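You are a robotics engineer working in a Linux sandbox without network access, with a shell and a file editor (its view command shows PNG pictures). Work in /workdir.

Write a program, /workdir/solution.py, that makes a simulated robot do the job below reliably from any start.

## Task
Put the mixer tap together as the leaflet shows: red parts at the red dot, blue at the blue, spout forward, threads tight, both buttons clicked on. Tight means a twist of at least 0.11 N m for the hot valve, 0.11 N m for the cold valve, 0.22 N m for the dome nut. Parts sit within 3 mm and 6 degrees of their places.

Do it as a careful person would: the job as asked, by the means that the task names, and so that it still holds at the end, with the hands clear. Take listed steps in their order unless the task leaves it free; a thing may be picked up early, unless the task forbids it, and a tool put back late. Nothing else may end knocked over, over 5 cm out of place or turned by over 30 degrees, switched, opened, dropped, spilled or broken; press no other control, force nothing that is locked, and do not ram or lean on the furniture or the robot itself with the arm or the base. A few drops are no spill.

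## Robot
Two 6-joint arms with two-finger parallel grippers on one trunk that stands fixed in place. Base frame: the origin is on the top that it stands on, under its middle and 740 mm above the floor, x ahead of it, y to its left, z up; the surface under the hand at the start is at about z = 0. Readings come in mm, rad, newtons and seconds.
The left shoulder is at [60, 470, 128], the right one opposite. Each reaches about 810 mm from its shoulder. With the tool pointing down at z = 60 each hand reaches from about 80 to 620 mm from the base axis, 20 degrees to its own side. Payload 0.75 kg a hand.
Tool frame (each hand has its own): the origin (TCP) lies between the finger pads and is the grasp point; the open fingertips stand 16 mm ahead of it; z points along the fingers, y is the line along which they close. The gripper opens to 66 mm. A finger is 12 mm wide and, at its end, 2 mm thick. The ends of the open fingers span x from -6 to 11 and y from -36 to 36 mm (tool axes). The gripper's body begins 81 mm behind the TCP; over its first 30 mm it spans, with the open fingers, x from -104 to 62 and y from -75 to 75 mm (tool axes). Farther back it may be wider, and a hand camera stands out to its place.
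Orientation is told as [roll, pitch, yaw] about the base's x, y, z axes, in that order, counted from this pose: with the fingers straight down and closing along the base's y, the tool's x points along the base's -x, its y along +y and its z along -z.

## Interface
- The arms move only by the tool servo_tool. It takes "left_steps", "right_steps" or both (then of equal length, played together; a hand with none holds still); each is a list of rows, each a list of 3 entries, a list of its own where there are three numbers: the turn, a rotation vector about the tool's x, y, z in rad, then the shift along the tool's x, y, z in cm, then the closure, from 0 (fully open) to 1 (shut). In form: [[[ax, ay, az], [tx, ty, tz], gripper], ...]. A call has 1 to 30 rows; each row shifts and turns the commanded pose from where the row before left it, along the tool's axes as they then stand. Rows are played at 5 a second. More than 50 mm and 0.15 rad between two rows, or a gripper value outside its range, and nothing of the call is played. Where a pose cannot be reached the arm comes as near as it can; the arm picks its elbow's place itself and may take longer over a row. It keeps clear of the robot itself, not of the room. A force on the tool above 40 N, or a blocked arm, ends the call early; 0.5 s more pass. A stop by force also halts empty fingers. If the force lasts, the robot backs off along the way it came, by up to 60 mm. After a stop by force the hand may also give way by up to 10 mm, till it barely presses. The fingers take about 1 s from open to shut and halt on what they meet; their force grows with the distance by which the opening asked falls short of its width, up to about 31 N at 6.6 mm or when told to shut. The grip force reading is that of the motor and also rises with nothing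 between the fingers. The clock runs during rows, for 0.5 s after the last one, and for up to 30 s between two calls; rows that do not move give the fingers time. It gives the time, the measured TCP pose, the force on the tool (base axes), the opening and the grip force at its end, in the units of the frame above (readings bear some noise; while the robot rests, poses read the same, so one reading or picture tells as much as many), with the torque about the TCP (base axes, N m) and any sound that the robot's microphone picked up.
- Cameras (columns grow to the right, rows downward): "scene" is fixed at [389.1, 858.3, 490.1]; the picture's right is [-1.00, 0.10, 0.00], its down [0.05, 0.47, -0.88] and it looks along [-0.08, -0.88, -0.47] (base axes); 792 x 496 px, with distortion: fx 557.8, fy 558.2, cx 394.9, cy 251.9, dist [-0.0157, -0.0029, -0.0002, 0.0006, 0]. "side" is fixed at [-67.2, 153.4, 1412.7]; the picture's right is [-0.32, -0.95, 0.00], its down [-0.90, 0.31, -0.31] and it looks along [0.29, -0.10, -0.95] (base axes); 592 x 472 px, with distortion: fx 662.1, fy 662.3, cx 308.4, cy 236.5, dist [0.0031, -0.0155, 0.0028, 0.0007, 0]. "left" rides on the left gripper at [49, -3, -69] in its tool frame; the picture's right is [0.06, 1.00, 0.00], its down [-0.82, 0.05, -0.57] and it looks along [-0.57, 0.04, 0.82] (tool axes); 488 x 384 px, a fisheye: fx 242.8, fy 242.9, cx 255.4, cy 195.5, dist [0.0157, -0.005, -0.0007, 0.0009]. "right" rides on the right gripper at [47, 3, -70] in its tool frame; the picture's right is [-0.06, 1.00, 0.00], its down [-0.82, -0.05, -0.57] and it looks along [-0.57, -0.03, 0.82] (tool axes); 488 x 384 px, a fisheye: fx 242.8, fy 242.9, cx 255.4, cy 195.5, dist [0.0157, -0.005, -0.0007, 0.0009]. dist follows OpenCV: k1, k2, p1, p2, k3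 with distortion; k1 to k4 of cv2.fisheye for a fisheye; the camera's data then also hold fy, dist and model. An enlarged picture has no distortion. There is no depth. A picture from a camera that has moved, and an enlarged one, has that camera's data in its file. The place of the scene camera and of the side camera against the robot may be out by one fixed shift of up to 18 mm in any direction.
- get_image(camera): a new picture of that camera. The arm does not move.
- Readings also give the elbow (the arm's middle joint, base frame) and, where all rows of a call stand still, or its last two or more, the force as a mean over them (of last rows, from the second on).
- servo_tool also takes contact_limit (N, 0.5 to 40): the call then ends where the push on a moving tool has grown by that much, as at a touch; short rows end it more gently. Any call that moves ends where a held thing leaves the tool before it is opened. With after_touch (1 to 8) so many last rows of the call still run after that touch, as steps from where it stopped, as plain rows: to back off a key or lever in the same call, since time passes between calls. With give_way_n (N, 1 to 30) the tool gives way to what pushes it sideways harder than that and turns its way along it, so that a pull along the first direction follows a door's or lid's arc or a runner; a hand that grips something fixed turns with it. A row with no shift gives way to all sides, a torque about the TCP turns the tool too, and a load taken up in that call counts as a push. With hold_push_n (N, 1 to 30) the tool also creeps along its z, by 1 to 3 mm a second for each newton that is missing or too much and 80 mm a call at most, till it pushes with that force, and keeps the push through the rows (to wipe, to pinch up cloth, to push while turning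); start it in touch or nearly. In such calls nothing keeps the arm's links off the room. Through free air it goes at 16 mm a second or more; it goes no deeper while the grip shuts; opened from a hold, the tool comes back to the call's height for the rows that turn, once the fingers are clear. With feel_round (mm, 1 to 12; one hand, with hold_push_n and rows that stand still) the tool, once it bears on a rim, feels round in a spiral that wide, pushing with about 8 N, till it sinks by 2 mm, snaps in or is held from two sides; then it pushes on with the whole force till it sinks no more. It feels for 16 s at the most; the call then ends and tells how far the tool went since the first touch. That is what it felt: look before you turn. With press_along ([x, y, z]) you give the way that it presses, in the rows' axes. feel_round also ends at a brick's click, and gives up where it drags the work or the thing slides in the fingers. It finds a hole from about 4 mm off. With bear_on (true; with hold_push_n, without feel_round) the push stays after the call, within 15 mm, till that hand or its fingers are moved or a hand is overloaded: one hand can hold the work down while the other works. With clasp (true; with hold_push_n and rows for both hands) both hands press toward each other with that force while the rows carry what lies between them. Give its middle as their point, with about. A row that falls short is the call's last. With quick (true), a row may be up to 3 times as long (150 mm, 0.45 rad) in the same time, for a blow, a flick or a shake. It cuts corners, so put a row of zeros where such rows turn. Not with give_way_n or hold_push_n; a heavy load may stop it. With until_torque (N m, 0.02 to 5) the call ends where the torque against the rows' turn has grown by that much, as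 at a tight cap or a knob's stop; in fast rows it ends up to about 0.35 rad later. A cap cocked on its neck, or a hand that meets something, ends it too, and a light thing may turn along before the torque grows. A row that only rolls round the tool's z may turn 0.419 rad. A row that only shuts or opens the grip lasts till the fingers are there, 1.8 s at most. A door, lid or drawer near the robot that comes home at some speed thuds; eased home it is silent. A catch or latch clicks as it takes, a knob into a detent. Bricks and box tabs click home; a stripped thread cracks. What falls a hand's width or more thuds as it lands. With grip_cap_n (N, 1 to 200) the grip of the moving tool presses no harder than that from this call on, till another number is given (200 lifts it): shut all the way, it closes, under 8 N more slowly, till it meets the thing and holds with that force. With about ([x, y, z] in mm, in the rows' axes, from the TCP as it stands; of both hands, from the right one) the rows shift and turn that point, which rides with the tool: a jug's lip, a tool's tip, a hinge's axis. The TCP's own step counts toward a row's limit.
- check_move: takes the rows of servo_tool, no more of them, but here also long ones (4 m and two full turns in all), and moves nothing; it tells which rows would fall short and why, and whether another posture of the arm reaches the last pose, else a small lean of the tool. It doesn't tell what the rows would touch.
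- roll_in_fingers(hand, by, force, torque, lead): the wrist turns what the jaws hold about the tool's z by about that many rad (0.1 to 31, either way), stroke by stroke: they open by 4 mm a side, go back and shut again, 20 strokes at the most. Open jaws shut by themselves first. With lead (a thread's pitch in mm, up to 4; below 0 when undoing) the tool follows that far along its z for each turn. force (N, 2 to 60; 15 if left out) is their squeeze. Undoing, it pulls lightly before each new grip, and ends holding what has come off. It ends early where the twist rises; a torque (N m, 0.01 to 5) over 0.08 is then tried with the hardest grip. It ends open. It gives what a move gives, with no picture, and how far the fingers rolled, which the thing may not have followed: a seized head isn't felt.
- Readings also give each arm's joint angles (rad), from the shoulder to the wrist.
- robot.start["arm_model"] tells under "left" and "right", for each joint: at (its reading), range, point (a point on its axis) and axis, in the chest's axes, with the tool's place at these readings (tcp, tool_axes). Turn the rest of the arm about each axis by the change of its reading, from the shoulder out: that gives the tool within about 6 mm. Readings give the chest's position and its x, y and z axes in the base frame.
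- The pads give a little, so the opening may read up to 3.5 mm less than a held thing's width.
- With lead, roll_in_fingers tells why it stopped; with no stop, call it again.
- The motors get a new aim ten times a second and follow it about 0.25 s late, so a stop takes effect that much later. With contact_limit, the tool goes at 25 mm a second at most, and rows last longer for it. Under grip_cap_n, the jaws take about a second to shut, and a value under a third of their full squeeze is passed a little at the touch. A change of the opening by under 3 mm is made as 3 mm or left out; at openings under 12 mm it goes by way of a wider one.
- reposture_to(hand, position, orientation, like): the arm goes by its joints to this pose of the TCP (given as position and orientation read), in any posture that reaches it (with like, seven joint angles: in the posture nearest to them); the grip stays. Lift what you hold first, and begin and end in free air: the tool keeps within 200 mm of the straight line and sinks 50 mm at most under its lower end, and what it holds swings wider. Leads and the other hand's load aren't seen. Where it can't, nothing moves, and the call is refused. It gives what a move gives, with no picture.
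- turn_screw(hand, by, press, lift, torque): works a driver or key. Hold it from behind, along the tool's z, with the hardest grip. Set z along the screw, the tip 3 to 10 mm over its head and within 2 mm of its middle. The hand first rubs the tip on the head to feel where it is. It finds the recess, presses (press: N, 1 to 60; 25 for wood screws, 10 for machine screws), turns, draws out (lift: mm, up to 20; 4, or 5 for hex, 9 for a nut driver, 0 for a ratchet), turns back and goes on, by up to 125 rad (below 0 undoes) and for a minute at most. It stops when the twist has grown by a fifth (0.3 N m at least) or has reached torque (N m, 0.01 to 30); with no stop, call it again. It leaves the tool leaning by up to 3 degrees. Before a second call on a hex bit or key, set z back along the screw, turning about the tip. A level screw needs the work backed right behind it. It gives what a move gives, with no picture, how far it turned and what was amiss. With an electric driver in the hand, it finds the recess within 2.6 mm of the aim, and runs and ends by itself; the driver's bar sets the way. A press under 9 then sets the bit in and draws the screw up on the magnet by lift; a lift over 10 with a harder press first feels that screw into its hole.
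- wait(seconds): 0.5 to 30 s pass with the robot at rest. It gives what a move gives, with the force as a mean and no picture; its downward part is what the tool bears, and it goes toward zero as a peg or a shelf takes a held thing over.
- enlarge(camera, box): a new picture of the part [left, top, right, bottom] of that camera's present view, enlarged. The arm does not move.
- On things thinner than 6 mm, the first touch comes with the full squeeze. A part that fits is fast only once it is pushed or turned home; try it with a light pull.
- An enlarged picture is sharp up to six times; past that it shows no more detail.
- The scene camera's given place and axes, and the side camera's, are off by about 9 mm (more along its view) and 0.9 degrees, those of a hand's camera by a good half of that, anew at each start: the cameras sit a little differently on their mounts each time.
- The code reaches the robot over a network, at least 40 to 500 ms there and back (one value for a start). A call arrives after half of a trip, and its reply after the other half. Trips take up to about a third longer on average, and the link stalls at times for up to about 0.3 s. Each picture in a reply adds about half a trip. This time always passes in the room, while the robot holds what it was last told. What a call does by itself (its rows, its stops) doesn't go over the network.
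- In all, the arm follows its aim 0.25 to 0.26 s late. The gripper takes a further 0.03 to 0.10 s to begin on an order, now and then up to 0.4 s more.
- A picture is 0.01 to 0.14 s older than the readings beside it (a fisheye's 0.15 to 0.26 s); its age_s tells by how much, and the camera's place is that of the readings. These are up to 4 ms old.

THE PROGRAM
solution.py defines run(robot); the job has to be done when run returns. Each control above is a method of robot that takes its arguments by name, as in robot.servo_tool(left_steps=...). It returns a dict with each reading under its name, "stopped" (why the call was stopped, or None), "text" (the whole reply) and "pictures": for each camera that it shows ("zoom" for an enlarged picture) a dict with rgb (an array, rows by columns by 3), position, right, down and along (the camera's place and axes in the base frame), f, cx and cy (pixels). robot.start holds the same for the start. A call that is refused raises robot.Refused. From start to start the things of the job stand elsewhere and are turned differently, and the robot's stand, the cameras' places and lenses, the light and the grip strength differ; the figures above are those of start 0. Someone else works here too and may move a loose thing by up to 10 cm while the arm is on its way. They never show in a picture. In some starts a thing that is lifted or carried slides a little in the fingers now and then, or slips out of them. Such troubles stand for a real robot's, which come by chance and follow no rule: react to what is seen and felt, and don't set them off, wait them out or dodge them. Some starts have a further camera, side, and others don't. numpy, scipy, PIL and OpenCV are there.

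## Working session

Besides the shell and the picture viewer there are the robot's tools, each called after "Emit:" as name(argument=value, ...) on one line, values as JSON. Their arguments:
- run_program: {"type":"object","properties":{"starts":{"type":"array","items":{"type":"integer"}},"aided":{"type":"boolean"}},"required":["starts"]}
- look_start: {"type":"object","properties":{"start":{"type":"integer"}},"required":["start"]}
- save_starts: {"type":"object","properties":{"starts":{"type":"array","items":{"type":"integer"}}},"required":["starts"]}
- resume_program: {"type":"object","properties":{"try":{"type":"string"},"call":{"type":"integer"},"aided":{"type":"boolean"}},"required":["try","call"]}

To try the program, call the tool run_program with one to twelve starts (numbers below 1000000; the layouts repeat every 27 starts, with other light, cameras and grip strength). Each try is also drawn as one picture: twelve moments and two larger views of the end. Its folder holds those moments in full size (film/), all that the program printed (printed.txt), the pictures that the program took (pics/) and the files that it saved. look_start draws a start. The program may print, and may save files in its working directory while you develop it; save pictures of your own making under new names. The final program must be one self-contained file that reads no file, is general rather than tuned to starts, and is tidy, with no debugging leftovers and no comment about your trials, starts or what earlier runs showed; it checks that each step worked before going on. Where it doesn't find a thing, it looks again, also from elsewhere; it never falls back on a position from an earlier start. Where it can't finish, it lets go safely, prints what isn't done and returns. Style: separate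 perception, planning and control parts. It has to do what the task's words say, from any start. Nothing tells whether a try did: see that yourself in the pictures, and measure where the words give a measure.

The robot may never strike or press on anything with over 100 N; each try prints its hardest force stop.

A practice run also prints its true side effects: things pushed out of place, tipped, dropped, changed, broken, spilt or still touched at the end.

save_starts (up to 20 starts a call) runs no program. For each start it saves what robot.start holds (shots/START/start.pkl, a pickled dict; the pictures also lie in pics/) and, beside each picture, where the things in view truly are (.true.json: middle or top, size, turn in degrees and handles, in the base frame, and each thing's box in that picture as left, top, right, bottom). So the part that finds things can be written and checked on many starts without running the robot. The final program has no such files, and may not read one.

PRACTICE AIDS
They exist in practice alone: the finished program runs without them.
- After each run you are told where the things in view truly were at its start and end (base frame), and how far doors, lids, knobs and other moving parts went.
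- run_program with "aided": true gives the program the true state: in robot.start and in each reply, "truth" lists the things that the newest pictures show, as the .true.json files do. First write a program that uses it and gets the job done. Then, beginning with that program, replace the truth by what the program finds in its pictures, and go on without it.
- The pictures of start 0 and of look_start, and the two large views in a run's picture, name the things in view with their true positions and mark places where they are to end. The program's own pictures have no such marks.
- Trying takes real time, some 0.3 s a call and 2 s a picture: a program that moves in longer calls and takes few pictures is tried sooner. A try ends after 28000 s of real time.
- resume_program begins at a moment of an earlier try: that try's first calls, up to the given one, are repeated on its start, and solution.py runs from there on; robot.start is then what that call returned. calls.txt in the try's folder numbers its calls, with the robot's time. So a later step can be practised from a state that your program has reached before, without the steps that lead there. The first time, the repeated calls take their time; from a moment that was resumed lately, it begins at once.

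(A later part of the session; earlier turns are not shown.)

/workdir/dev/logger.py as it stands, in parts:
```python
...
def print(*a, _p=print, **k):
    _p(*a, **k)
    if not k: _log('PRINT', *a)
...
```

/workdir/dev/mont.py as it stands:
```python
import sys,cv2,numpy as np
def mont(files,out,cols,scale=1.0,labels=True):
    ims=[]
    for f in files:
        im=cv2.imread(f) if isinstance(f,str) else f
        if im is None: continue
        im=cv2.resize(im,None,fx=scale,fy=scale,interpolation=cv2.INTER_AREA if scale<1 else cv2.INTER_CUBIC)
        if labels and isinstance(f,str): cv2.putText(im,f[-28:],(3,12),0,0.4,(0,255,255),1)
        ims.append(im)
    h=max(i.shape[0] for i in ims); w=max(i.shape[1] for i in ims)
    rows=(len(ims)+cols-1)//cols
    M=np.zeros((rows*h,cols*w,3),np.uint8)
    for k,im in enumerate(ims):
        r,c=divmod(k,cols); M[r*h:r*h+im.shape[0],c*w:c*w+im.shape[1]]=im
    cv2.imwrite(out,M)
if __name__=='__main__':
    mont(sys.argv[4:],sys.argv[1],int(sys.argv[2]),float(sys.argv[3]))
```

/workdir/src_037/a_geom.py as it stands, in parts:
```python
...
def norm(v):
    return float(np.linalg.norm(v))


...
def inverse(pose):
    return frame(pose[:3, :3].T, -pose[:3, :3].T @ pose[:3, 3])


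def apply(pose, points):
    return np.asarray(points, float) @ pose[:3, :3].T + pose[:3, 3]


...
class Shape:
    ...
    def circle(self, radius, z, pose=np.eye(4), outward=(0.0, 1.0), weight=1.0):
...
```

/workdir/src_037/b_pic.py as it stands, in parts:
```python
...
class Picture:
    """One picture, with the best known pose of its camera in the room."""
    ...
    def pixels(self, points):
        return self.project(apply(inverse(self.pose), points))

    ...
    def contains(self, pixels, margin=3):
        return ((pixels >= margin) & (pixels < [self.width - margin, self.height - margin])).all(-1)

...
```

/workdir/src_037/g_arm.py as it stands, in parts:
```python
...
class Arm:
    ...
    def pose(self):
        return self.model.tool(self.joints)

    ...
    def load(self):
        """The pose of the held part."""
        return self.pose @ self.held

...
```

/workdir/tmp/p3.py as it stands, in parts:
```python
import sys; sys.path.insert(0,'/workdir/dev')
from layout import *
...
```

Emit:
run_program(starts=[216,217,221,222,224,225,227,229,230,234,236,241])

```text
start 216: the program ran to its end; ended at 1436 s after 759 calls; force stops 0; side effects: none; picture: runs/041_start216/film.png
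truly, at the start (base frame, mm): tap body middle [351.0, -45.0, 68.0], turned 176.0 degrees; valve shroud middle [483.0, 418.0, 22.0], turned 69.0 degrees; cross handle middle [109.0, 223.0, 10.0], turned 141.0 degrees; glide ring middle [471.0, 351.0, 19.0], turned -81.0 degrees; valve shroud middle [534.0, -214.0, 18.0], turned 171.0 degrees; cross handle middle [129.0, -228.0, 10.0], turned 26.0 degrees; glide ring middle [480.0, -381.0, 19.0], turned -90.0 degrees; check valve middle [382.0, 186.0, 32.0], turned -9.0 degrees; swivel spout middle [359.0, -405.0, 22.0], turned -41.0 degrees; hot valve middle [533.0, 334.0, 19.0], turned -159.0 degrees; hot button middle [281.0, 399.0, 15.0], turned 45.0 degrees; cold valve middle [331.0, -369.0, 19.0], turned -36.0 degrees; cold button middle [216.0, -388.0, 15.0], turned 83.0 degrees; dome nut middle [382.0, 370.0, 25.0], turned 47.0 degrees; drying board middle [375.0, -345.0, 21.0], turned -90.0 degrees; drying board middle [374.0, 298.0, 10.0], turned -81.0 degrees
truly, at the end (base frame, mm): tap body middle [234.0, -25.0, 68.0], turned 174.0 degrees; valve shroud middle [144.0, -15.0, 96.0], turned -11.0 degrees; cross handle middle [145.0, -16.0, 119.0], turned 174.0 degrees; glide ring middle [233.0, -26.0, 120.0], turned -149.0 degrees; valve shroud middle [323.0, -34.0, 96.0], turned 158.0 degrees; cross handle middle [323.0, -35.0, 119.0], turned -6.0 degrees; glide ring middle [233.0, -25.0, 77.0], turned -34.0 degrees; check valve middle [234.0, -24.0, 124.0], turned -33.0 degrees; swivel spout middle [243.0, 45.0, 123.0], turned 172.0 degrees; hot valve middle [323.0, -34.0, 99.0], turned 62.0 degrees; hot button middle [323.0, -34.0, 136.0], turned 39.0 degrees; cold valve middle [144.0, -16.0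, 99.0], turned -5.0 degrees; cold button middle [144.0, -16.0, 136.0], turned 128.0 degrees; dome nut middle [234.0, -25.0, 140.0], turned -2.0 degrees; drying board middle [376.0, -344.0, 21.0], turned -90.0 degrees; drying board middle [374.0, 298.0, 10.0], turned -81.0 degrees
Trying again: the cold valve does not go on
Trying again: stopped in row 4 (right hand): the held thing left the tool; the commanded pose is now the measured one
The tap is put together.

start 217: the program ran to its end; ended at 1092 s after 682 calls; force stops 0; side effects: none; picture: runs/041_start217/film.png
truly, at the start (base frame, mm): tap body middle [397.0, -119.0, 68.0], turned 9.0 degrees; valve shroud middle [494.0, 420.0, 18.0], turned 31.0 degrees; cross handle middle [264.0, 168.0, 18.0], turned 57.0 degrees; glide ring middle [480.0, 321.0, 19.0], turned -90.0 degrees; valve shroud middle [396.0, -330.0, 22.0], turned 147.0 degrees; cross handle middle [90.0, -290.0, 10.0], turned -124.0 degrees; glide ring middle [494.0, -376.0, 19.0], turned -88.0 degrees; check valve middle [534.0, 153.0, 24.0], turned -153.0 degrees; swivel spout middle [369.0, -469.0, 33.0], turned -168.0 degrees; hot valve middle [412.0, 379.0, 19.0], turned 38.0 degrees; hot button middle [75.0, 326.0, 7.0], turned 82.0 degrees; cold valve middle [330.0, -273.0, 19.0], turned 130.0 degrees; cold button middle [275.0, -290.0, 15.0], turned -163.0 degrees; dome nut middle [476.0, 227.0, 25.0], turned -62.0 degrees; drying board middle [375.0, 285.0, 10.0], turned -90.0 degrees; drying board middle [388.0, -345.0, 21.0], turned -88.0 degrees
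truly, at the end (base frame, mm): tap body middle [220.0, 29.0, 68.0], turned 8.0 degrees; valve shroud middle [309.0, 42.0, 96.0], turned -66.0 degrees; cross handle middle [309.0, 42.0, 119.0], turned 8.0 degrees; glide ring middle [220.0, 30.0, 77.0], turned -139.0 degrees; valve shroud middle [131.0, 15.0, 96.0], turned -158.0 degrees; cross handle middle [130.0, 16.0, 119.0], turned -172.0 degrees; glide ring middle [220.0, 30.0, 120.0], turned -21.0 degrees; swivel spout middle [229.0, -41.0, 123.0], turned 7.0 degrees; hot valve middle [131.0, 16.0, 99.0], turned 74.0 degrees; hot button middle [131.0, 16.0, 136.0], turned 157.0 degrees; cold valve middle [309.0, 42.0, 99.0], turned -87.0 degrees; cold button middle [309.0, 42.0, 136.0], turned -170.0 degrees; dome nut middle [220.0, 29.0, 140.0], turned -149.0 degrees; drying board middle [388.0, -345.0, 21.0], turned -88.0 degrees; drying board middle [375.0, 285.0, 10.0], turned -90.0 degrees; yellow towel middle [284.0, 696.0, 15.0], its own corners [[179.0, 569.0, 1.0], [370.0, 578.0, 2.0], [381.0, 819.0, 1.0], [188.0, 813.0, 1.0]], 33% lying open
Trying again: the hot valve does not go on
Trying again: the check valve does not go on
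The tap is put together.

start 221: the program ran to its end; ended at 1195 s after 711 calls; force stops 0; side effects: none; picture: runs/041_start221/film.png
truly, at the start (base frame, mm): tap body middle [316.0, -67.0, 68.0], turned 0.0 degrees; valve shroud middle [524.0, 256.0, 22.0], turned -90.0 degrees; cross handle middle [252.0, 213.0, 18.0], turned -131.0 degrees; glide ring middle [481.0, 314.0, 19.0], turned -89.0 degrees; valve shroud middle [481.0, -339.0, 22.0], turned 20.0 degrees; cross handle middle [140.0, -237.0, 10.0], turned 51.0 degrees; glide ring middle [491.0, -396.0, 19.0], turned -90.0 degrees; check valve middle [319.0, 196.0, 32.0], turned -29.0 degrees; swivel spout middle [368.0, -471.0, 36.0], turned 58.0 degrees; hot valve middle [408.0, 340.0, 19.0], turned 115.0 degrees; hot button middle [220.0, 342.0, 15.0], turned -17.0 degrees; cold valve middle [532.0, -337.0, 19.0], turned -23.0 degrees; cold button middle [217.0, -356.0, 9.0], turned -95.0 degrees; dome nut middle [397.0, 404.0, 23.0], turned 64.0 degrees; drying board middle [376.0, 276.0, 10.0], turned -89.0 degrees; drying board middle [386.0, -361.0, 21.0], turned -90.0 degrees
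truly, at the end (base frame, mm): tap body middle [229.0, -19.0, 68.0], turned -4.0 degrees; valve shroud middle [139.0, -13.0, 96.0], turned -144.0 degrees; cross handle middle [138.0, -12.0, 119.0], turned -94.0 degrees; glide ring middle [229.0, -19.0, 77.0], turned -148.0 degrees; valve shroud middle [318.0, -26.0, 96.0], turned 59.0 degrees; cross handle middle [318.0, -26.0, 119.0], turned -6.0 degrees; glide ring middle [229.0, -18.0, 120.0], turned -85.0 degrees; check valve middle [229.0, -19.0, 124.0], turned -57.0 degrees; swivel spout middle [223.0, -90.0, 123.0], turned -5.0 degrees; hot valve middle [139.0, -13.0, 99.0], turned 58.0 degrees; hot button middle [139.0, -13.0, 136.0], turned -21.0 degrees; cold valve middle [318.0, -26.0, 99.0], turned -47.0 degrees; cold button middle [318.0, -26.0, 136.0], turned -136.0 degrees; dome nut middle [229.0, -19.0, 140.0], turned -119.0 degrees; drying board middle [388.0, -361.0, 21.0], turned -90.0 degrees; drying board middle [376.0, 276.0, 10.0], turned -89.0 degrees
Trying again: the lower glide ring does not go on
The tap is put together.

start 222: the program ran to its end; ended at 1399 s after 695 calls; force stops 0; side effects: none; picture: runs/041_start222/film.png
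truly, at the start (base frame, mm): tap body middle [361.0, 76.0, 68.0], turned -88.0 degrees; valve shroud middle [447.0, 500.0, 22.0], turned -89.0 degrees; cross handle middle [269.0, 322.0, 18.0], turned -35.0 degrees; glide ring middle [488.0, 425.0, 19.0], turned -91.0 degrees; valve shroud middle [478.0, -266.0, 22.0], turned -165.0 degrees; cross handle middle [174.0, -172.0, 10.0], turned 161.0 degrees; glide ring middle [500.0, -326.0, 19.0], turned -91.0 degrees; check valve middle [378.0, 286.0, 32.0], turned -100.0 degrees; swivel spout middle [339.0, -387.0, 19.0], turned -74.0 degrees; hot valve middle [548.0, 388.0, 12.0], turned -38.0 degrees; hot button middle [203.0, 452.0, 7.0], turned -69.0 degrees; cold valve middle [387.0, -270.0, 19.0], turned -76.0 degrees; cold button middle [308.0, -289.0, 15.0], turned -39.0 degrees; dome nut middle [429.0, 278.0, 25.0], turned 172.0 degrees; drying board middle [396.0, -288.0, 21.0], turned -91.0 degrees; drying board middle [382.0, 391.0, 10.0], turned -91.0 degrees
truly, at the end (base frame, mm): tap body middle [244.0, 16.0, 68.0], turned -89.0 degrees; valve shroud middle [242.0, 106.0, 96.0], turned -147.0 degrees; cross handle middle [242.0, 106.0, 119.0], turned -89.0 degrees; glide ring middle [244.0, 15.0, 77.0], turned -155.0 degrees; valve shroud middle [246.0, -73.0, 96.0], turned -134.0 degrees; cross handle middle [245.0, -74.0, 119.0], turned -179.0 degrees; glide ring middle [245.0, 16.0, 120.0], turned -49.0 degrees; check valve middle [244.0, 16.0, 124.0], turned -144.0 degrees; swivel spout middle [173.0, 14.0, 123.0], turned -89.0 degrees; hot valve middle [242.0, 106.0, 99.0], turned -41.0 degrees; hot button middle [242.0, 106.0, 136.0], turned -78.0 degrees; cold valve middle [245.0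, -74.0, 99.0], turned -38.0 degrees; cold button middle [245.0, -74.0, 136.0], turned -8.0 degrees; dome nut middle [244.0, 16.0, 140.0], turned 70.0 degrees; drying board middle [387.0, 390.0, 10.0], turned -91.0 degrees; drying board middle [395.0, -287.0, 21.0], turned -91.0 degrees
Trying again: the cold handle does not go on
The tap is put together.

start 224: the program ran to its end; ended at 1216 s after 745 calls; force stops 0; side effects: none; picture: runs/041_start224/film.png
truly, at the start (base frame, mm): tap body middle [397.0, 85.0, 68.0], turned 54.0 degrees; valve shroud middle [549.0, 329.0, 14.0], turned 99.0 degrees; cross handle middle [245.0, 373.0, 18.0], turned 39.0 degrees; glide ring middle [466.0, 424.0, 19.0], turned -93.0 degrees; valve shroud middle [551.0, -264.0, 18.0], turned 148.0 degrees; cross handle middle [169.0, -332.0, 10.0], turned 113.0 degrees; glide ring middle [480.0, -281.0, 19.0], turned -90.0 degrees; check valve middle [404.0, 502.0, 32.0], turned -58.0 degrees; swivel spout middle [329.0, -319.0, 38.0], turned 57.0 degrees; hot valve middle [316.0, 511.0, 19.0], turned -110.0 degrees; hot button middle [221.0, 461.0, 15.0], turned -50.0 degrees; cold valve middle [467.0, -213.0, 19.0], turned 152.0 degrees; cold button middle [100.0, -178.0, 7.0], turned 148.0 degrees; dome nut middle [469.0, 522.0, 22.0], turned 144.0 degrees; drying board middle [359.0, 394.0, 10.0], turned -93.0 degrees; drying board middle [375.0, -245.0, 21.0], turned -90.0 degrees
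truly, at the end (base frame, mm): tap body middle [197.0, 12.0, 68.0], turned 54.0 degrees; valve shroud middle [250.0, 84.0, 96.0], turned 29.0 degrees; cross handle middle [249.0, 85.0, 119.0], turned -36.0 degrees; glide ring middle [197.0, 12.0, 120.0], turned 180.0 degrees; valve shroud middle [145.0, -62.0, 96.0], turned -167.0 degrees; cross handle middle [145.0, -61.0, 119.0], turned 144.0 degrees; glide ring middle [198.0, 12.0, 77.0], turned -52.0 degrees; check valve middle [198.0, 12.0, 124.0], turned -141.0 degrees; swivel spout middle [255.0, -29.0, 123.0], turned 54.0 degrees; hot valve middle [145.0, -62.0, 99.0], turned 53.0 degrees; hot button middle [145.0, -62.0, 136.0], turned 107.0 degrees; cold valve middle [250.0, 85.0, 99.0], turned -50.0 degrees; cold button middle [250.0, 85.0, 136.0], turned 83.0 degrees; dome nut middle [197.0, 12.0, 140.0], turned 35.0 degrees; drying board middle [359.0, 394.0, 10.0], turned -93.0 degrees; drying board middle [375.0, -245.0, 21.0], turned -90.0 degrees
Trying again: the hot valve does not go on
Trying again: the dome nut does not go on
Trying again: the hot button does not go on
Trying again: the hot button does not go on
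Trying again: the hot button does not go on
The tap is put together.

start 225: the program ran to its end; ended at 1169 s after 729 calls; force stops 0; side effects: none; picture: runs/041_start225/film.png
truly, at the start (base frame, mm): tap body middle [359.0, -39.0, 68.0], turned 177.0 degrees; valve shroud middle [413.0, 338.0, 22.0], turned 89.0 degrees; cross handle middle [289.0, 192.0, 18.0], turned 91.0 degrees; glide ring middle [483.0, 332.0, 19.0], turned -91.0 degrees; valve shroud middle [372.0, -216.0, 22.0], turned -34.0 degrees; cross handle middle [205.0, -378.0, 11.0], turned -83.0 degrees; glide ring middle [483.0, -363.0, 19.0], turned -90.0 degrees; check valve middle [447.0, 259.0, 32.0], turned 162.0 degrees; swivel spout middle [342.0, -408.0, 51.0], turned -90.0 degrees; hot valve middle [504.0, 417.0, 19.0], turned 12.0 degrees; hot button middle [232.0, 278.0, 15.0], turned 37.0 degrees; cold valve middle [431.0, -357.0, 19.0], turned -68.0 degrees; cold button middle [90.0, -233.0, 7.0], turned -136.0 degrees; dome nut middle [384.0, 186.0, 25.0], turned 124.0 degrees; drying board middle [377.0, 298.0, 10.0], turned -91.0 degrees; drying board middle [378.0, -328.0, 21.0], turned -90.0 degrees
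truly, at the end (base frame, mm): tap body middle [233.0, -40.0, 68.0], turned 175.0 degrees; valve shroud middle [143.0, -31.0, 96.0], turned 25.0 degrees; cross handle middle [144.0, -32.0, 119.0], turned -4.0 degrees; glide ring middle [233.0, -41.0, 120.0], turned -147.0 degrees; valve shroud middle [323.0, -47.0, 96.0], turned -10.0 degrees; cross handle middle [323.0, -47.0, 119.0], turned -95.0 degrees; glide ring middle [233.0, -40.0, 77.0], turned -37.0 degrees; check valve middle [233.0, -40.0, 124.0], turned 124.0 degrees; swivel spout middle [240.0, 31.0, 123.0], turned 174.0 degrees; hot valve middle [323.0, -48.0, 99.0], turned 39.0 degrees; hot button middle [323.0, -48.0, 136.0], turned -34.0 degrees; cold valve middle [144.0, -32.0, 99.0], turned -63.0 degrees; cold button middle [144.0, -32.0, 136.0], turned -151.0 degrees; dome nut middle [233.0, -40.0, 140.0], turned 85.0 degrees; drying board middle [376.0, -327.0, 21.0], turned -90.0 degrees; drying board middle [377.0, 298.0, 10.0], turned -91.0 degrees
Trying again: stopped in row 6 (right hand): the held thing left the tool; the commanded pose is now the measured one
Trying again: the hot button does not go on
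The tap is put together.

start 227: the program ran to its end; ended at 1265 s after 715 calls; force stops 0; side effects: none; picture: runs/041_start227/film.png
truly, at the start (base frame, mm): tap body middle [323.0, -24.0, 68.0], turned -149.0 degrees; valve shroud middle [428.0, 238.0, 22.0], turned -159.0 degrees; cross handle middle [234.0, 267.0, 18.0], turned 94.0 degrees; glide ring middle [431.0, 349.0, 19.0], turned -83.0 degrees; valve shroud middle [444.0, -220.0, 18.0], turned -69.0 degrees; cross handle middle [83.0, -267.0, 10.0], turned -74.0 degrees; glide ring middle [492.0, -385.0, 19.0], turned -86.0 degrees; check valve middle [385.0, 301.0, 32.0], turned 122.0 degrees; swivel spout middle [333.0, -478.0, 33.0], turned -172.0 degrees; hot valve middle [435.0, 156.0, 11.0], turned -25.0 degrees; hot button middle [228.0, 384.0, 15.0], turned -108.0 degrees; cold valve middle [511.0, -488.0, 11.0], turned -108.0 degrees; cold button middle [252.0, -332.0, 15.0], turned 172.0 degrees; dome nut middle [330.0, 396.0, 25.0], turned 62.0 degrees; drying board middle [331.0, 301.0, 10.0], turned -83.0 degrees; drying board middle [384.0, -356.0, 21.0], turned -86.0 degrees
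truly, at the end (base frame, mm): tap body middle [245.0, 3.0, 68.0], turned -146.0 degrees; valve shroud middle [319.0, 53.0, 96.0], turned 179.0 degrees; cross handle middle [319.0, 53.0, 119.0], turned 33.0 degrees; glide ring middle [245.0, 2.0, 120.0], turned -144.0 degrees; valve shroud middle [170.0, -47.0, 96.0], turned -50.0 degrees; cross handle middle [169.0, -47.0, 119.0], turned -57.0 degrees; glide ring middle [244.0, 2.0, 77.0], turned -26.0 degrees; check valve middle [245.0, 3.0, 124.0], turned 74.0 degrees; swivel spout middle [206.0, 62.0, 123.0], turned -147.0 degrees; hot valve middle [320.0, 53.0, 99.0], turned 38.0 degrees; hot button middle [320.0, 53.0, 136.0], turned -131.0 degrees; cold valve middle [170.0, -47.0, 99.0], turned -146.0 degrees; cold button middle [170.0, -47.0, 136.0], turned -175.0 degrees; dome nut middle [245.0, 3.0, 140.0], turned -6.0 degrees; drying board middle [384.0, -357.0, 21.0], turned -86.0 degrees; drying board middle [331.0, 301.0, 10.0], turned -83.0 degrees
Trying again: the lower glide ring does not go on
Trying again: the cold button does not go on
Trying again: the cold button does not go on
The tap is put together.

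start 229: the program ran to its end; ended at 1152 s after 690 calls; force stops 0; side effects: none; picture: runs/041_start229/film.png
truly, at the start (base frame, mm): tap body middle [333.0, 0.0, 68.0], turned 28.0 degrees; valve shroud middle [429.0, 401.0, 22.0], turned -151.0 degrees; cross handle middle [88.0, 264.0, 10.0], turned 38.0 degrees; glide ring middle [480.0, 321.0, 19.0], turned -90.0 degrees; valve shroud middle [452.0, -481.0, 18.0], turned -10.0 degrees; cross handle middle [204.0, -320.0, 11.0], turned 81.0 degrees; glide ring middle [480.0, -381.0, 19.0], turned -90.0 degrees; check valve middle [399.0, 141.0, 8.0], turned 178.0 degrees; swivel spout middle [369.0, -440.0, 36.0], turned -4.0 degrees; hot valve middle [322.0, 189.0, 19.0], turned -5.0 degrees; hot button middle [151.0, 372.0, 7.0], turned 150.0 degrees; cold valve middle [449.0, -309.0, 19.0], turned -95.0 degrees; cold button middle [234.0, -397.0, 15.0], turned -32.0 degrees; dome nut middle [501.0, 156.0, 23.0], turned -178.0 degrees; drying board middle [375.0, -345.0, 21.0], turned -90.0 degrees; drying board middle [375.0, 285.0, 10.0], turned -90.0 degrees
truly, at the end (base frame, mm): tap body middle [239.0, -8.0, 68.0], turned 33.0 degrees; valve shroud middle [314.0, 42.0, 96.0], turned 169.0 degrees; cross handle middle [164.0, -57.0, 119.0], turned 33.0 degrees; glide ring middle [239.0, -7.0, 120.0], turned -135.0 degrees; valve shroud middle [164.0, -58.0, 96.0], turned 124.0 degrees; cross handle middle [314.0, 42.0, 119.0], turned 123.0 degrees; glide ring middle [239.0, -7.0, 77.0], turned -31.0 degrees; check valve middle [239.0, -8.0, 124.0], turned 101.0 degrees; swivel spout middle [278.0, -67.0, 123.0], turned 33.0 degrees; hot valve middle [164.0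, -57.0, 99.0], turned 38.0 degrees; hot button middle [164.0, -57.0, 136.0], turned -115.0 degrees; cold valve middle [314.0, 42.0, 99.0], turned -41.0 degrees; cold button middle [314.0, 42.0, 136.0], turned 38.0 degrees; dome nut middle [239.0, -8.0, 140.0], turned 160.0 degrees; drying board middle [375.0, -349.0, 21.0], turned -89.0 degrees; drying board middle [375.0, 285.0, 10.0], turned -90.0 degrees
Trying again: the spout lies otherwise than was planned for
The tap is put together.

start 230: the program ran to its end; ended at 1144 s after 647 calls; force stops 0; side effects: none; picture: runs/041_start230/film.png
truly, at the start (base frame, mm): tap body middle [254.0, 26.0, 68.0], turned 57.0 degrees; valve shroud middle [323.0, 469.0, 18.0], turned -171.0 degrees; cross handle middle [80.0, 235.0, 10.0], turned 159.0 degrees; glide ring middle [442.0, 367.0, 19.0], turned -92.0 degrees; valve shroud middle [299.0, -268.0, 22.0], turned -85.0 degrees; cross handle middle [218.0, -205.0, 18.0], turned 152.0 degrees; glide ring middle [437.0, -298.0, 19.0], turned -88.0 degrees; check valve middle [368.0, 250.0, 32.0], turned -118.0 degrees; swivel spout middle [298.0, -348.0, 51.0], turned -88.0 degrees; hot valve middle [505.0, 443.0, 19.0], turned 177.0 degrees; hot button middle [250.0, 345.0, 15.0], turned -92.0 degrees; cold valve middle [406.0, -203.0, 19.0], turned -19.0 degrees; cold button middle [33.0, -324.0, 7.0], turned 166.0 degrees; dome nut middle [390.0, 434.0, 25.0], turned -166.0 degrees; drying board middle [336.0, 335.0, 10.0], turned -92.0 degrees; drying board middle [331.0, -267.0, 21.0], turned -88.0 degrees
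truly, at the end (base frame, mm): tap body middle [191.0, 15.0, 68.0], turned 58.0 degrees; valve shroud middle [239.0, 91.0, 96.0], turned 81.0 degrees; cross handle middle [240.0, 91.0, 119.0], turned 148.0 degrees; glide ring middle [191.0, 15.0, 77.0], turned -152.0 degrees; valve shroud middle [143.0, -61.0, 96.0], turned -56.0 degrees; cross handle middle [143.0, -62.0, 119.0], turned -122.0 degrees; glide ring middle [191.0, 15.0, 120.0], turned -37.0 degrees; check valve middle [192.0, 15.0, 124.0], turned -153.0 degrees; swivel spout middle [251.0, -23.0, 123.0], turned 57.0 degrees; hot valve middle [143.0, -61.0, 99.0], turned 43.0 degrees; hot button middle [143.0, -61.0, 136.0], turned -110.0 degrees; cold valve middle [239.0, 91.0, 99.0], turned -46.0 degrees; cold button middle [239.0, 91.0, 136.0], turned -59.0 degrees; dome nut middle [191.0, 15.0, 140.0], turned 116.0 degrees; drying board middle [335.0, 333.0, 10.0], turned -92.0 degrees; drying board middle [334.0, -263.0, 21.0], turned -87.0 degrees
Trying again: the upper glide ring does not go on
The tap is put together.

start 234: the program ran to its end; ended at 1229 s after 726 calls; force stops 0; side effects: none; picture: runs/041_start234/film.png
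truly, at the start (base frame, mm): tap body middle [379.0, 88.0, 68.0], turned -121.0 degrees; valve shroud middle [455.0, 507.0, 19.0], turned -67.0 degrees; cross handle middle [104.0, 262.0, 10.0], turned 139.0 degrees; glide ring middle [481.0, 415.0, 19.0], turned -90.0 degrees; valve shroud middle [332.0, -128.0, 18.0], turned -118.0 degrees; cross handle middle [164.0, -115.0, 10.0], turned 115.0 degrees; glide ring middle [487.0, -309.0, 19.0], turned -93.0 degrees; check valve middle [388.0, 446.0, 32.0], turned -133.0 degrees; swivel spout middle [343.0, -345.0, 51.0], turned -93.0 degrees; hot valve middle [474.0, 338.0, 19.0], turned 124.0 degrees; hot button middle [263.0, 428.0, 15.0], turned 22.0 degrees; cold valve middle [340.0, -280.0, 19.0], turned 110.0 degrees; cold button middle [170.0, -257.0, 7.0], turned 5.0 degrees; dome nut middle [544.0, 323.0, 23.0], turned 97.0 degrees; drying board middle [384.0, -267.0, 21.0], turned -93.0 degrees; drying board middle [376.0, 379.0, 10.0], turned -90.0 degrees
truly, at the end (base frame, mm): tap body middle [282.0, 44.0, 68.0], turned -116.0 degrees; valve shroud middle [321.0, 126.0, 96.0], turned 174.0 degrees; cross handle middle [322.0, 125.0, 119.0], turned 155.0 degrees; glide ring middle [282.0, 44.0, 77.0], turned -147.0 degrees; valve shroud middle [242.0, -36.0, 96.0], turned -113.0 degrees; cross handle middle [242.0, -37.0, 119.0], turned 155.0 degrees; glide ring middle [282.0, 44.0, 120.0], turned -57.0 degrees; check valve middle [282.0, 45.0, 124.0], turned 157.0 degrees; swivel spout middle [218.0, 75.0, 123.0], turned -116.0 degrees; hot valve middle [321.0, 125.0, 99.0], turned 36.0 degrees; hot button middle [321.0, 125.0, 136.0], turned -11.0 degrees; cold valve middle [242.0, -36.0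, 99.0], turned -18.0 degrees; cold button middle [242.0, -36.0, 136.0], turned 8.0 degrees; dome nut middle [282.0, 44.0, 140.0], turned 6.0 degrees; drying board middle [377.0, 381.0, 10.0], turned -89.0 degrees; drying board middle [381.0, -268.0, 21.0], turned -94.0 degrees
Trying again: the spout is not in its seat
Trying again: the spout does not go on
Trying again: the upper glide ring does not go on
Trying again: the hot button does not go on
The tap is put together.

start 236: the program ran to its end; ended at 2015 s after 884 calls; force stops 0; side effects: none; picture: runs/041_start236/film.png
truly, at the start (base frame, mm): tap body middle [311.0, 5.0, 68.0], turned 179.0 degrees; valve shroud middle [413.0, 309.0, 22.0], turned -149.0 degrees; cross handle middle [302.0, 307.0, 18.0], turned 167.0 degrees; glide ring middle [488.0, 353.0, 19.0], turned -93.0 degrees; valve shroud middle [542.0, -360.0, 19.0], turned 179.0 degrees; cross handle middle [136.0, -255.0, 10.0], turned 157.0 degrees; glide ring middle [493.0, -270.0, 19.0], turned -87.0 degrees; check valve middle [474.0, 407.0, 32.0], turned -16.0 degrees; swivel spout middle [355.0, -323.0, 51.0], turned -87.0 degrees; hot valve middle [302.0, 198.0, 11.0], turned -118.0 degrees; hot button middle [184.0, 332.0, 7.0], turned 137.0 degrees; cold valve middle [425.0, -201.0, 19.0], turned -146.0 degrees; cold button middle [257.0, -172.0, 15.0], turned 24.0 degrees; dome nut middle [374.0, 230.0, 25.0], turned -47.0 degrees; drying board middle [382.0, 322.0, 10.0], turned -93.0 degrees; drying board middle [386.0, -241.0, 21.0], turned -87.0 degrees
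truly, at the end (base frame, mm): tap body middle [232.0, -31.0, 68.0], turned 172.0 degrees; valve shroud middle [414.0, 306.0, 22.0], turned -148.0 degrees; cross handle middle [303.0, 303.0, 18.0], turned 168.0 degrees; glide ring middle [403.0, 107.0, 20.0], turned -84.0 degrees; valve shroud middle [541.0, -363.0, 18.0], turned -161.0 degrees; cross handle middle [136.0, -255.0, 10.0], turned 157.0 degrees; glide ring middle [232.0, -32.0, 78.0], turned -67.0 degrees; check valve middle [232.0, -31.0, 124.0], turned -81.0 degrees; swivel spout middle [242.0, 40.0, 120.0], turned 172.0 degrees; hot valve middle [321.0, -44.0, 99.0], turned -22.0 degrees; hot button middle [184.0, 332.0, 7.0], turned 137.0 degrees; cold button middle [244.0, -182.0, 15.0], turned 25.0 degrees; dome nut middle [377.0, 227.0, 25.0], turned -46.0 degrees; drying board middle [383.0, 319.0, 10.0], turned -92.0 degrees; drying board middle [374.0, -248.0, 21.0], turned -86.0 degrees; yellow towel middle [284.0, 746.0, 15.0], its own corners [[179.0, 619.0, 1.0], [370.0, 628.0, 2.0], [381.0, 869.0, 1.0], [187.0, 863.0, 1.0]], 33% lying open
Trying again: the cold valve lies otherwise than was planned for
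Trying again: the fingers do not get round it
Trying again: the cold valve lies otherwise than was planned for
Trying again: the fingers do not get round it
Trying again: the fingers do not get round it
Trying again: the check valve does not go on
Trying again: the lower glide ring lies otherwise than was planned for
Trying again: the spout lies otherwise than was planned for
Trying again: stopped in row 22 (left hand): the held thing left the tool; the commanded pose is now the measured one
Trying again: the upper glide ring is not to be found
Trying again: the upper glide ring is not to be found
Trying again: the upper glide ring is not to be found
Trying again: the upper glide ring is not to be found
Trying again: the upper glide ring is not to be found
Trying again: the upper glide ring is not to be found
Trying again: the upper glide ring is not to be found
Trying again: the upper glide ring is not to be found
Trying again: the upper glide ring is not to be found
Trying again: the upper glide ring is not to be found
Trying again: the upper glide ring is not to be found
Trying again: the upper glide ring is not to be found
Giving up: the upper glide ring is not to be found
Not done: upper glide ring, dome nut, hot shroud, cold shroud, hot handle, cold handle, hot button, cold button

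start 241: the program ran to its end; ended at 1230 s after 697 calls; force stops 0; side effects: none; picture: runs/041_start241/film.png
truly, at the start (base frame, mm): tap body middle [422.0, -8.0, 68.0], turned -114.0 degrees; valve shroud middle [507.0, 402.0, 22.0], turned -137.0 degrees; cross handle middle [157.0, 273.0, 10.0], turned 104.0 degrees; glide ring middle [480.0, 321.0, 19.0], turned -90.0 degrees; valve shroud middle [376.0, -212.0, 18.0], turned 45.0 degrees; cross handle middle [300.0, -333.0, 18.0], turned -75.0 degrees; glide ring middle [480.0, -381.0, 19.0], turned -90.0 degrees; check valve middle [322.0, 309.0, 32.0], turned -163.0 degrees; swivel spout middle [339.0, -425.0, 51.0], turned -90.0 degrees; hot valve middle [372.0, 372.0, 19.0], turned 128.0 degrees; hot button middle [282.0, 151.0, 9.0], turned 8.0 degrees; cold valve middle [516.0, -436.0, 19.0], turned 54.0 degrees; cold button middle [178.0, -272.0, 7.0], turned 74.0 degrees; dome nut middle [420.0, 299.0, 25.0], turned -76.0 degrees; drying board middle [375.0, 285.0, 10.0], turned -90.0 degrees; drying board middle [375.0, -345.0, 21.0], turned -90.0 degrees
truly, at the end (base frame, mm): tap body middle [207.0, -20.0, 68.0], turned -115.0 degrees; valve shroud middle [245.0, 61.0, 96.0], turned 155.0 degrees; cross handle middle [244.0, 62.0, 119.0], turned 64.0 degrees; glide ring middle [206.0, -21.0, 77.0], turned -144.0 degrees; valve shroud middle [168.0, -101.0, 96.0], turned 61.0 degrees; cross handle middle [168.0, -101.0, 119.0], turned -25.0 degrees; glide ring middle [207.0, -21.0, 120.0], turned -52.0 degrees; check valve middle [207.0, -20.0, 124.0], turned 157.0 degrees; swivel spout middle [143.0, 11.0, 123.0], turned -116.0 degrees; hot valve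 middle [245.0, 61.0, 99.0], turned 18.0 degrees; hot button middle [245.0, 61.0, 136.0], turned -147.0 degrees; cold valve middle [168.0, -101.0, 99.0], turned -10.0 degrees; cold button middle [168.0, -101.0, 136.0], turned 94.0 degrees; dome nut middle [207.0, -20.0, 140.0], turned -130.0 degrees; drying board middle [373.0, -345.0, 21.0], turned -90.0 degrees; drying board middle [375.0, 285.0, 10.0], turned -90.0 degrees
Trying again: the cold valve does not go on
Trying again: the hot button is not where it was
The tap is put together.
```

```bash
cd /workdir && ls runs/041_start236 runs/041_start236/film; ls runs/041_start236/pics | wc -l
```

```text
runs/041_start236:
calls.txt
film
film.png
pics
printed.txt
solution.py

runs/041_start236/film:
00_0s.png
01_53s.png
02_115s.png
03_195s.png
04_313s.png
05_492s.png
06_682s.png
07_888s.png
08_1105s.png
09_1364s.png
10_1686s.png
11_2015s.png
610
```

View /workdir/runs/041_start236/film.png

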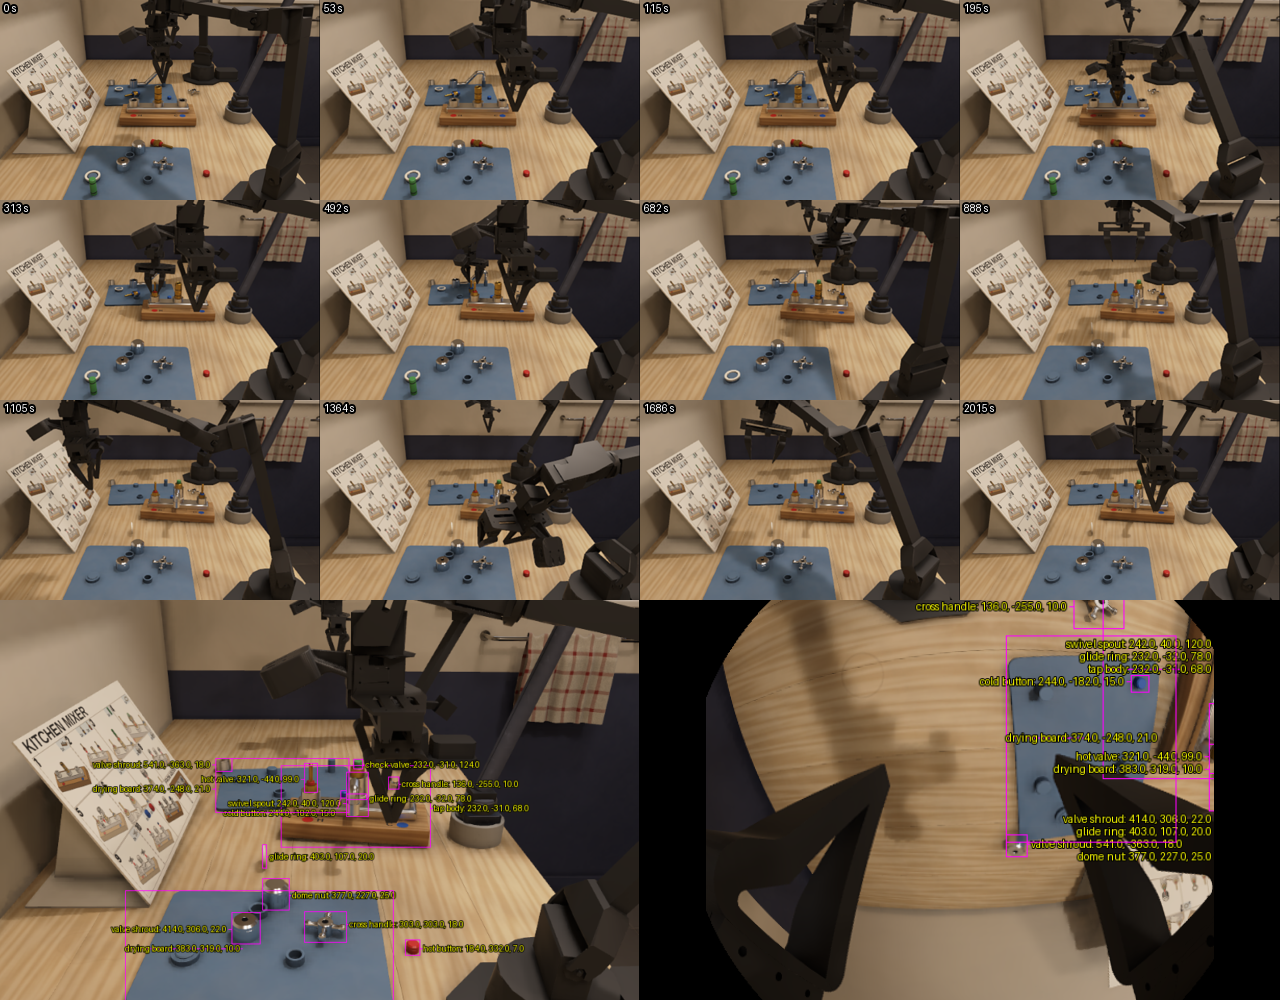

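```bash
cd /workdir && cat > tmp/r1.py <<'EOF'
import sys; sys.path.insert(0,'/workdir/dev')
from core import *
import json
P=np.array([403,107,20.]); out=[]; wide=[]
for f in sorted(glob.glob('runs/041_start236/pics/*.png')):
    n,h=os.path.basename(f)[:-4].split('_'); n=int(n)
    if n<470 or h in('scene','side'): continue
    data=json.load(open(f[:-4]+'.json')); data['rgb']=cv2.imread(f)[:,:,::-1]; p=Picture(data)
    u=p.pixels(P)
    if p.contains(u,20) and apply(inverse(p.pose),P)[2]>0:
        print(n,h,u.round(),round(norm(P-p.pose[:3,3]))); (out if h=='zoom' else wide).append((f,u))
ims=[cv2.imread(f) for f,u in out[:3]]
for f,u in wide[:6]:
    im=cv2.imread(f); cv2.circle(im,tuple(int(x) for x in u),45,(0,255,0),1); cv2.putText(im,f[-14:],(3,15),0,0.5,(0,255,255),1); ims.append(im)
mont(ims,'tmp/m.png',3,1.0)
EOF
python tmp/r1.py; grep -n -i "left the tool" runs/041_start236/calls.txt | head; sed -n 1,5p runs/041_start236/calls.txt
```

```text
475 right [197. 155.] 445
476 zoom [ 93. 394.] 445
490 left [273. 127.] 343
503 left [251. 143.] 344
505 zoom [230. 265.] 240
519 left [323. 140.] 356
521 left [314. 249.] 421
526 left [198.  77.] 323
529 right [198. 255.] 444
531 right [210. 316.] 567
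535 right [297. 196.] 415
544 zoom [193. 283.] 255
596 left [149. 252.] 456
598 left [107. 159.] 407
601 left [110.  57.] 396
604 right [444. 244.] 580
608 right [468.  78.] 551
630 zoom [227. 290.] 248
655 left [263. 140.] 347
657 zoom [218. 266.] 244
661 left [241. 136.] 342
663 zoom [239. 255.] 241
675 left [323. 140.] 357
677 left [313. 248.] 421
682 left [199.  77.] 322
685 right [196. 255.] 444
687 right [210. 315.] 566
691 right [298. 197.] 416
693 zoom [199. 249.] 252
754 left [149. 251.] 457
757 left [108. 159.] 407
759 left [109.  58.] 396
762 right [443. 244.] 579
766 right [467.  79.] 551
785 zoom [236. 285.] 246
809 left [256. 104.] 351
811 zoom [244. 322.] 245
815 left [273. 127.] 348
817 left [323. 139.] 357
819 left [314. 248.] 420
825 left [199.  77.] 323
828 right [196. 256.] 446
830 right [211. 314.] 567
834 right [297. 198.] 415
837 zoom [225. 290.] 245
887 left [149. 251.] 457
890 left [107. 159.] 407
892 left [110.  57.] 396
895 right [444. 245.] 579
899 right [467.  79.] 551
920 zoom [262. 245.] 258
1 0.1 s get_image
2 0.9 s get_image
3 6.6 s servo_tool
4 9.2 s servo_tool
5 9.4 s get_image
```

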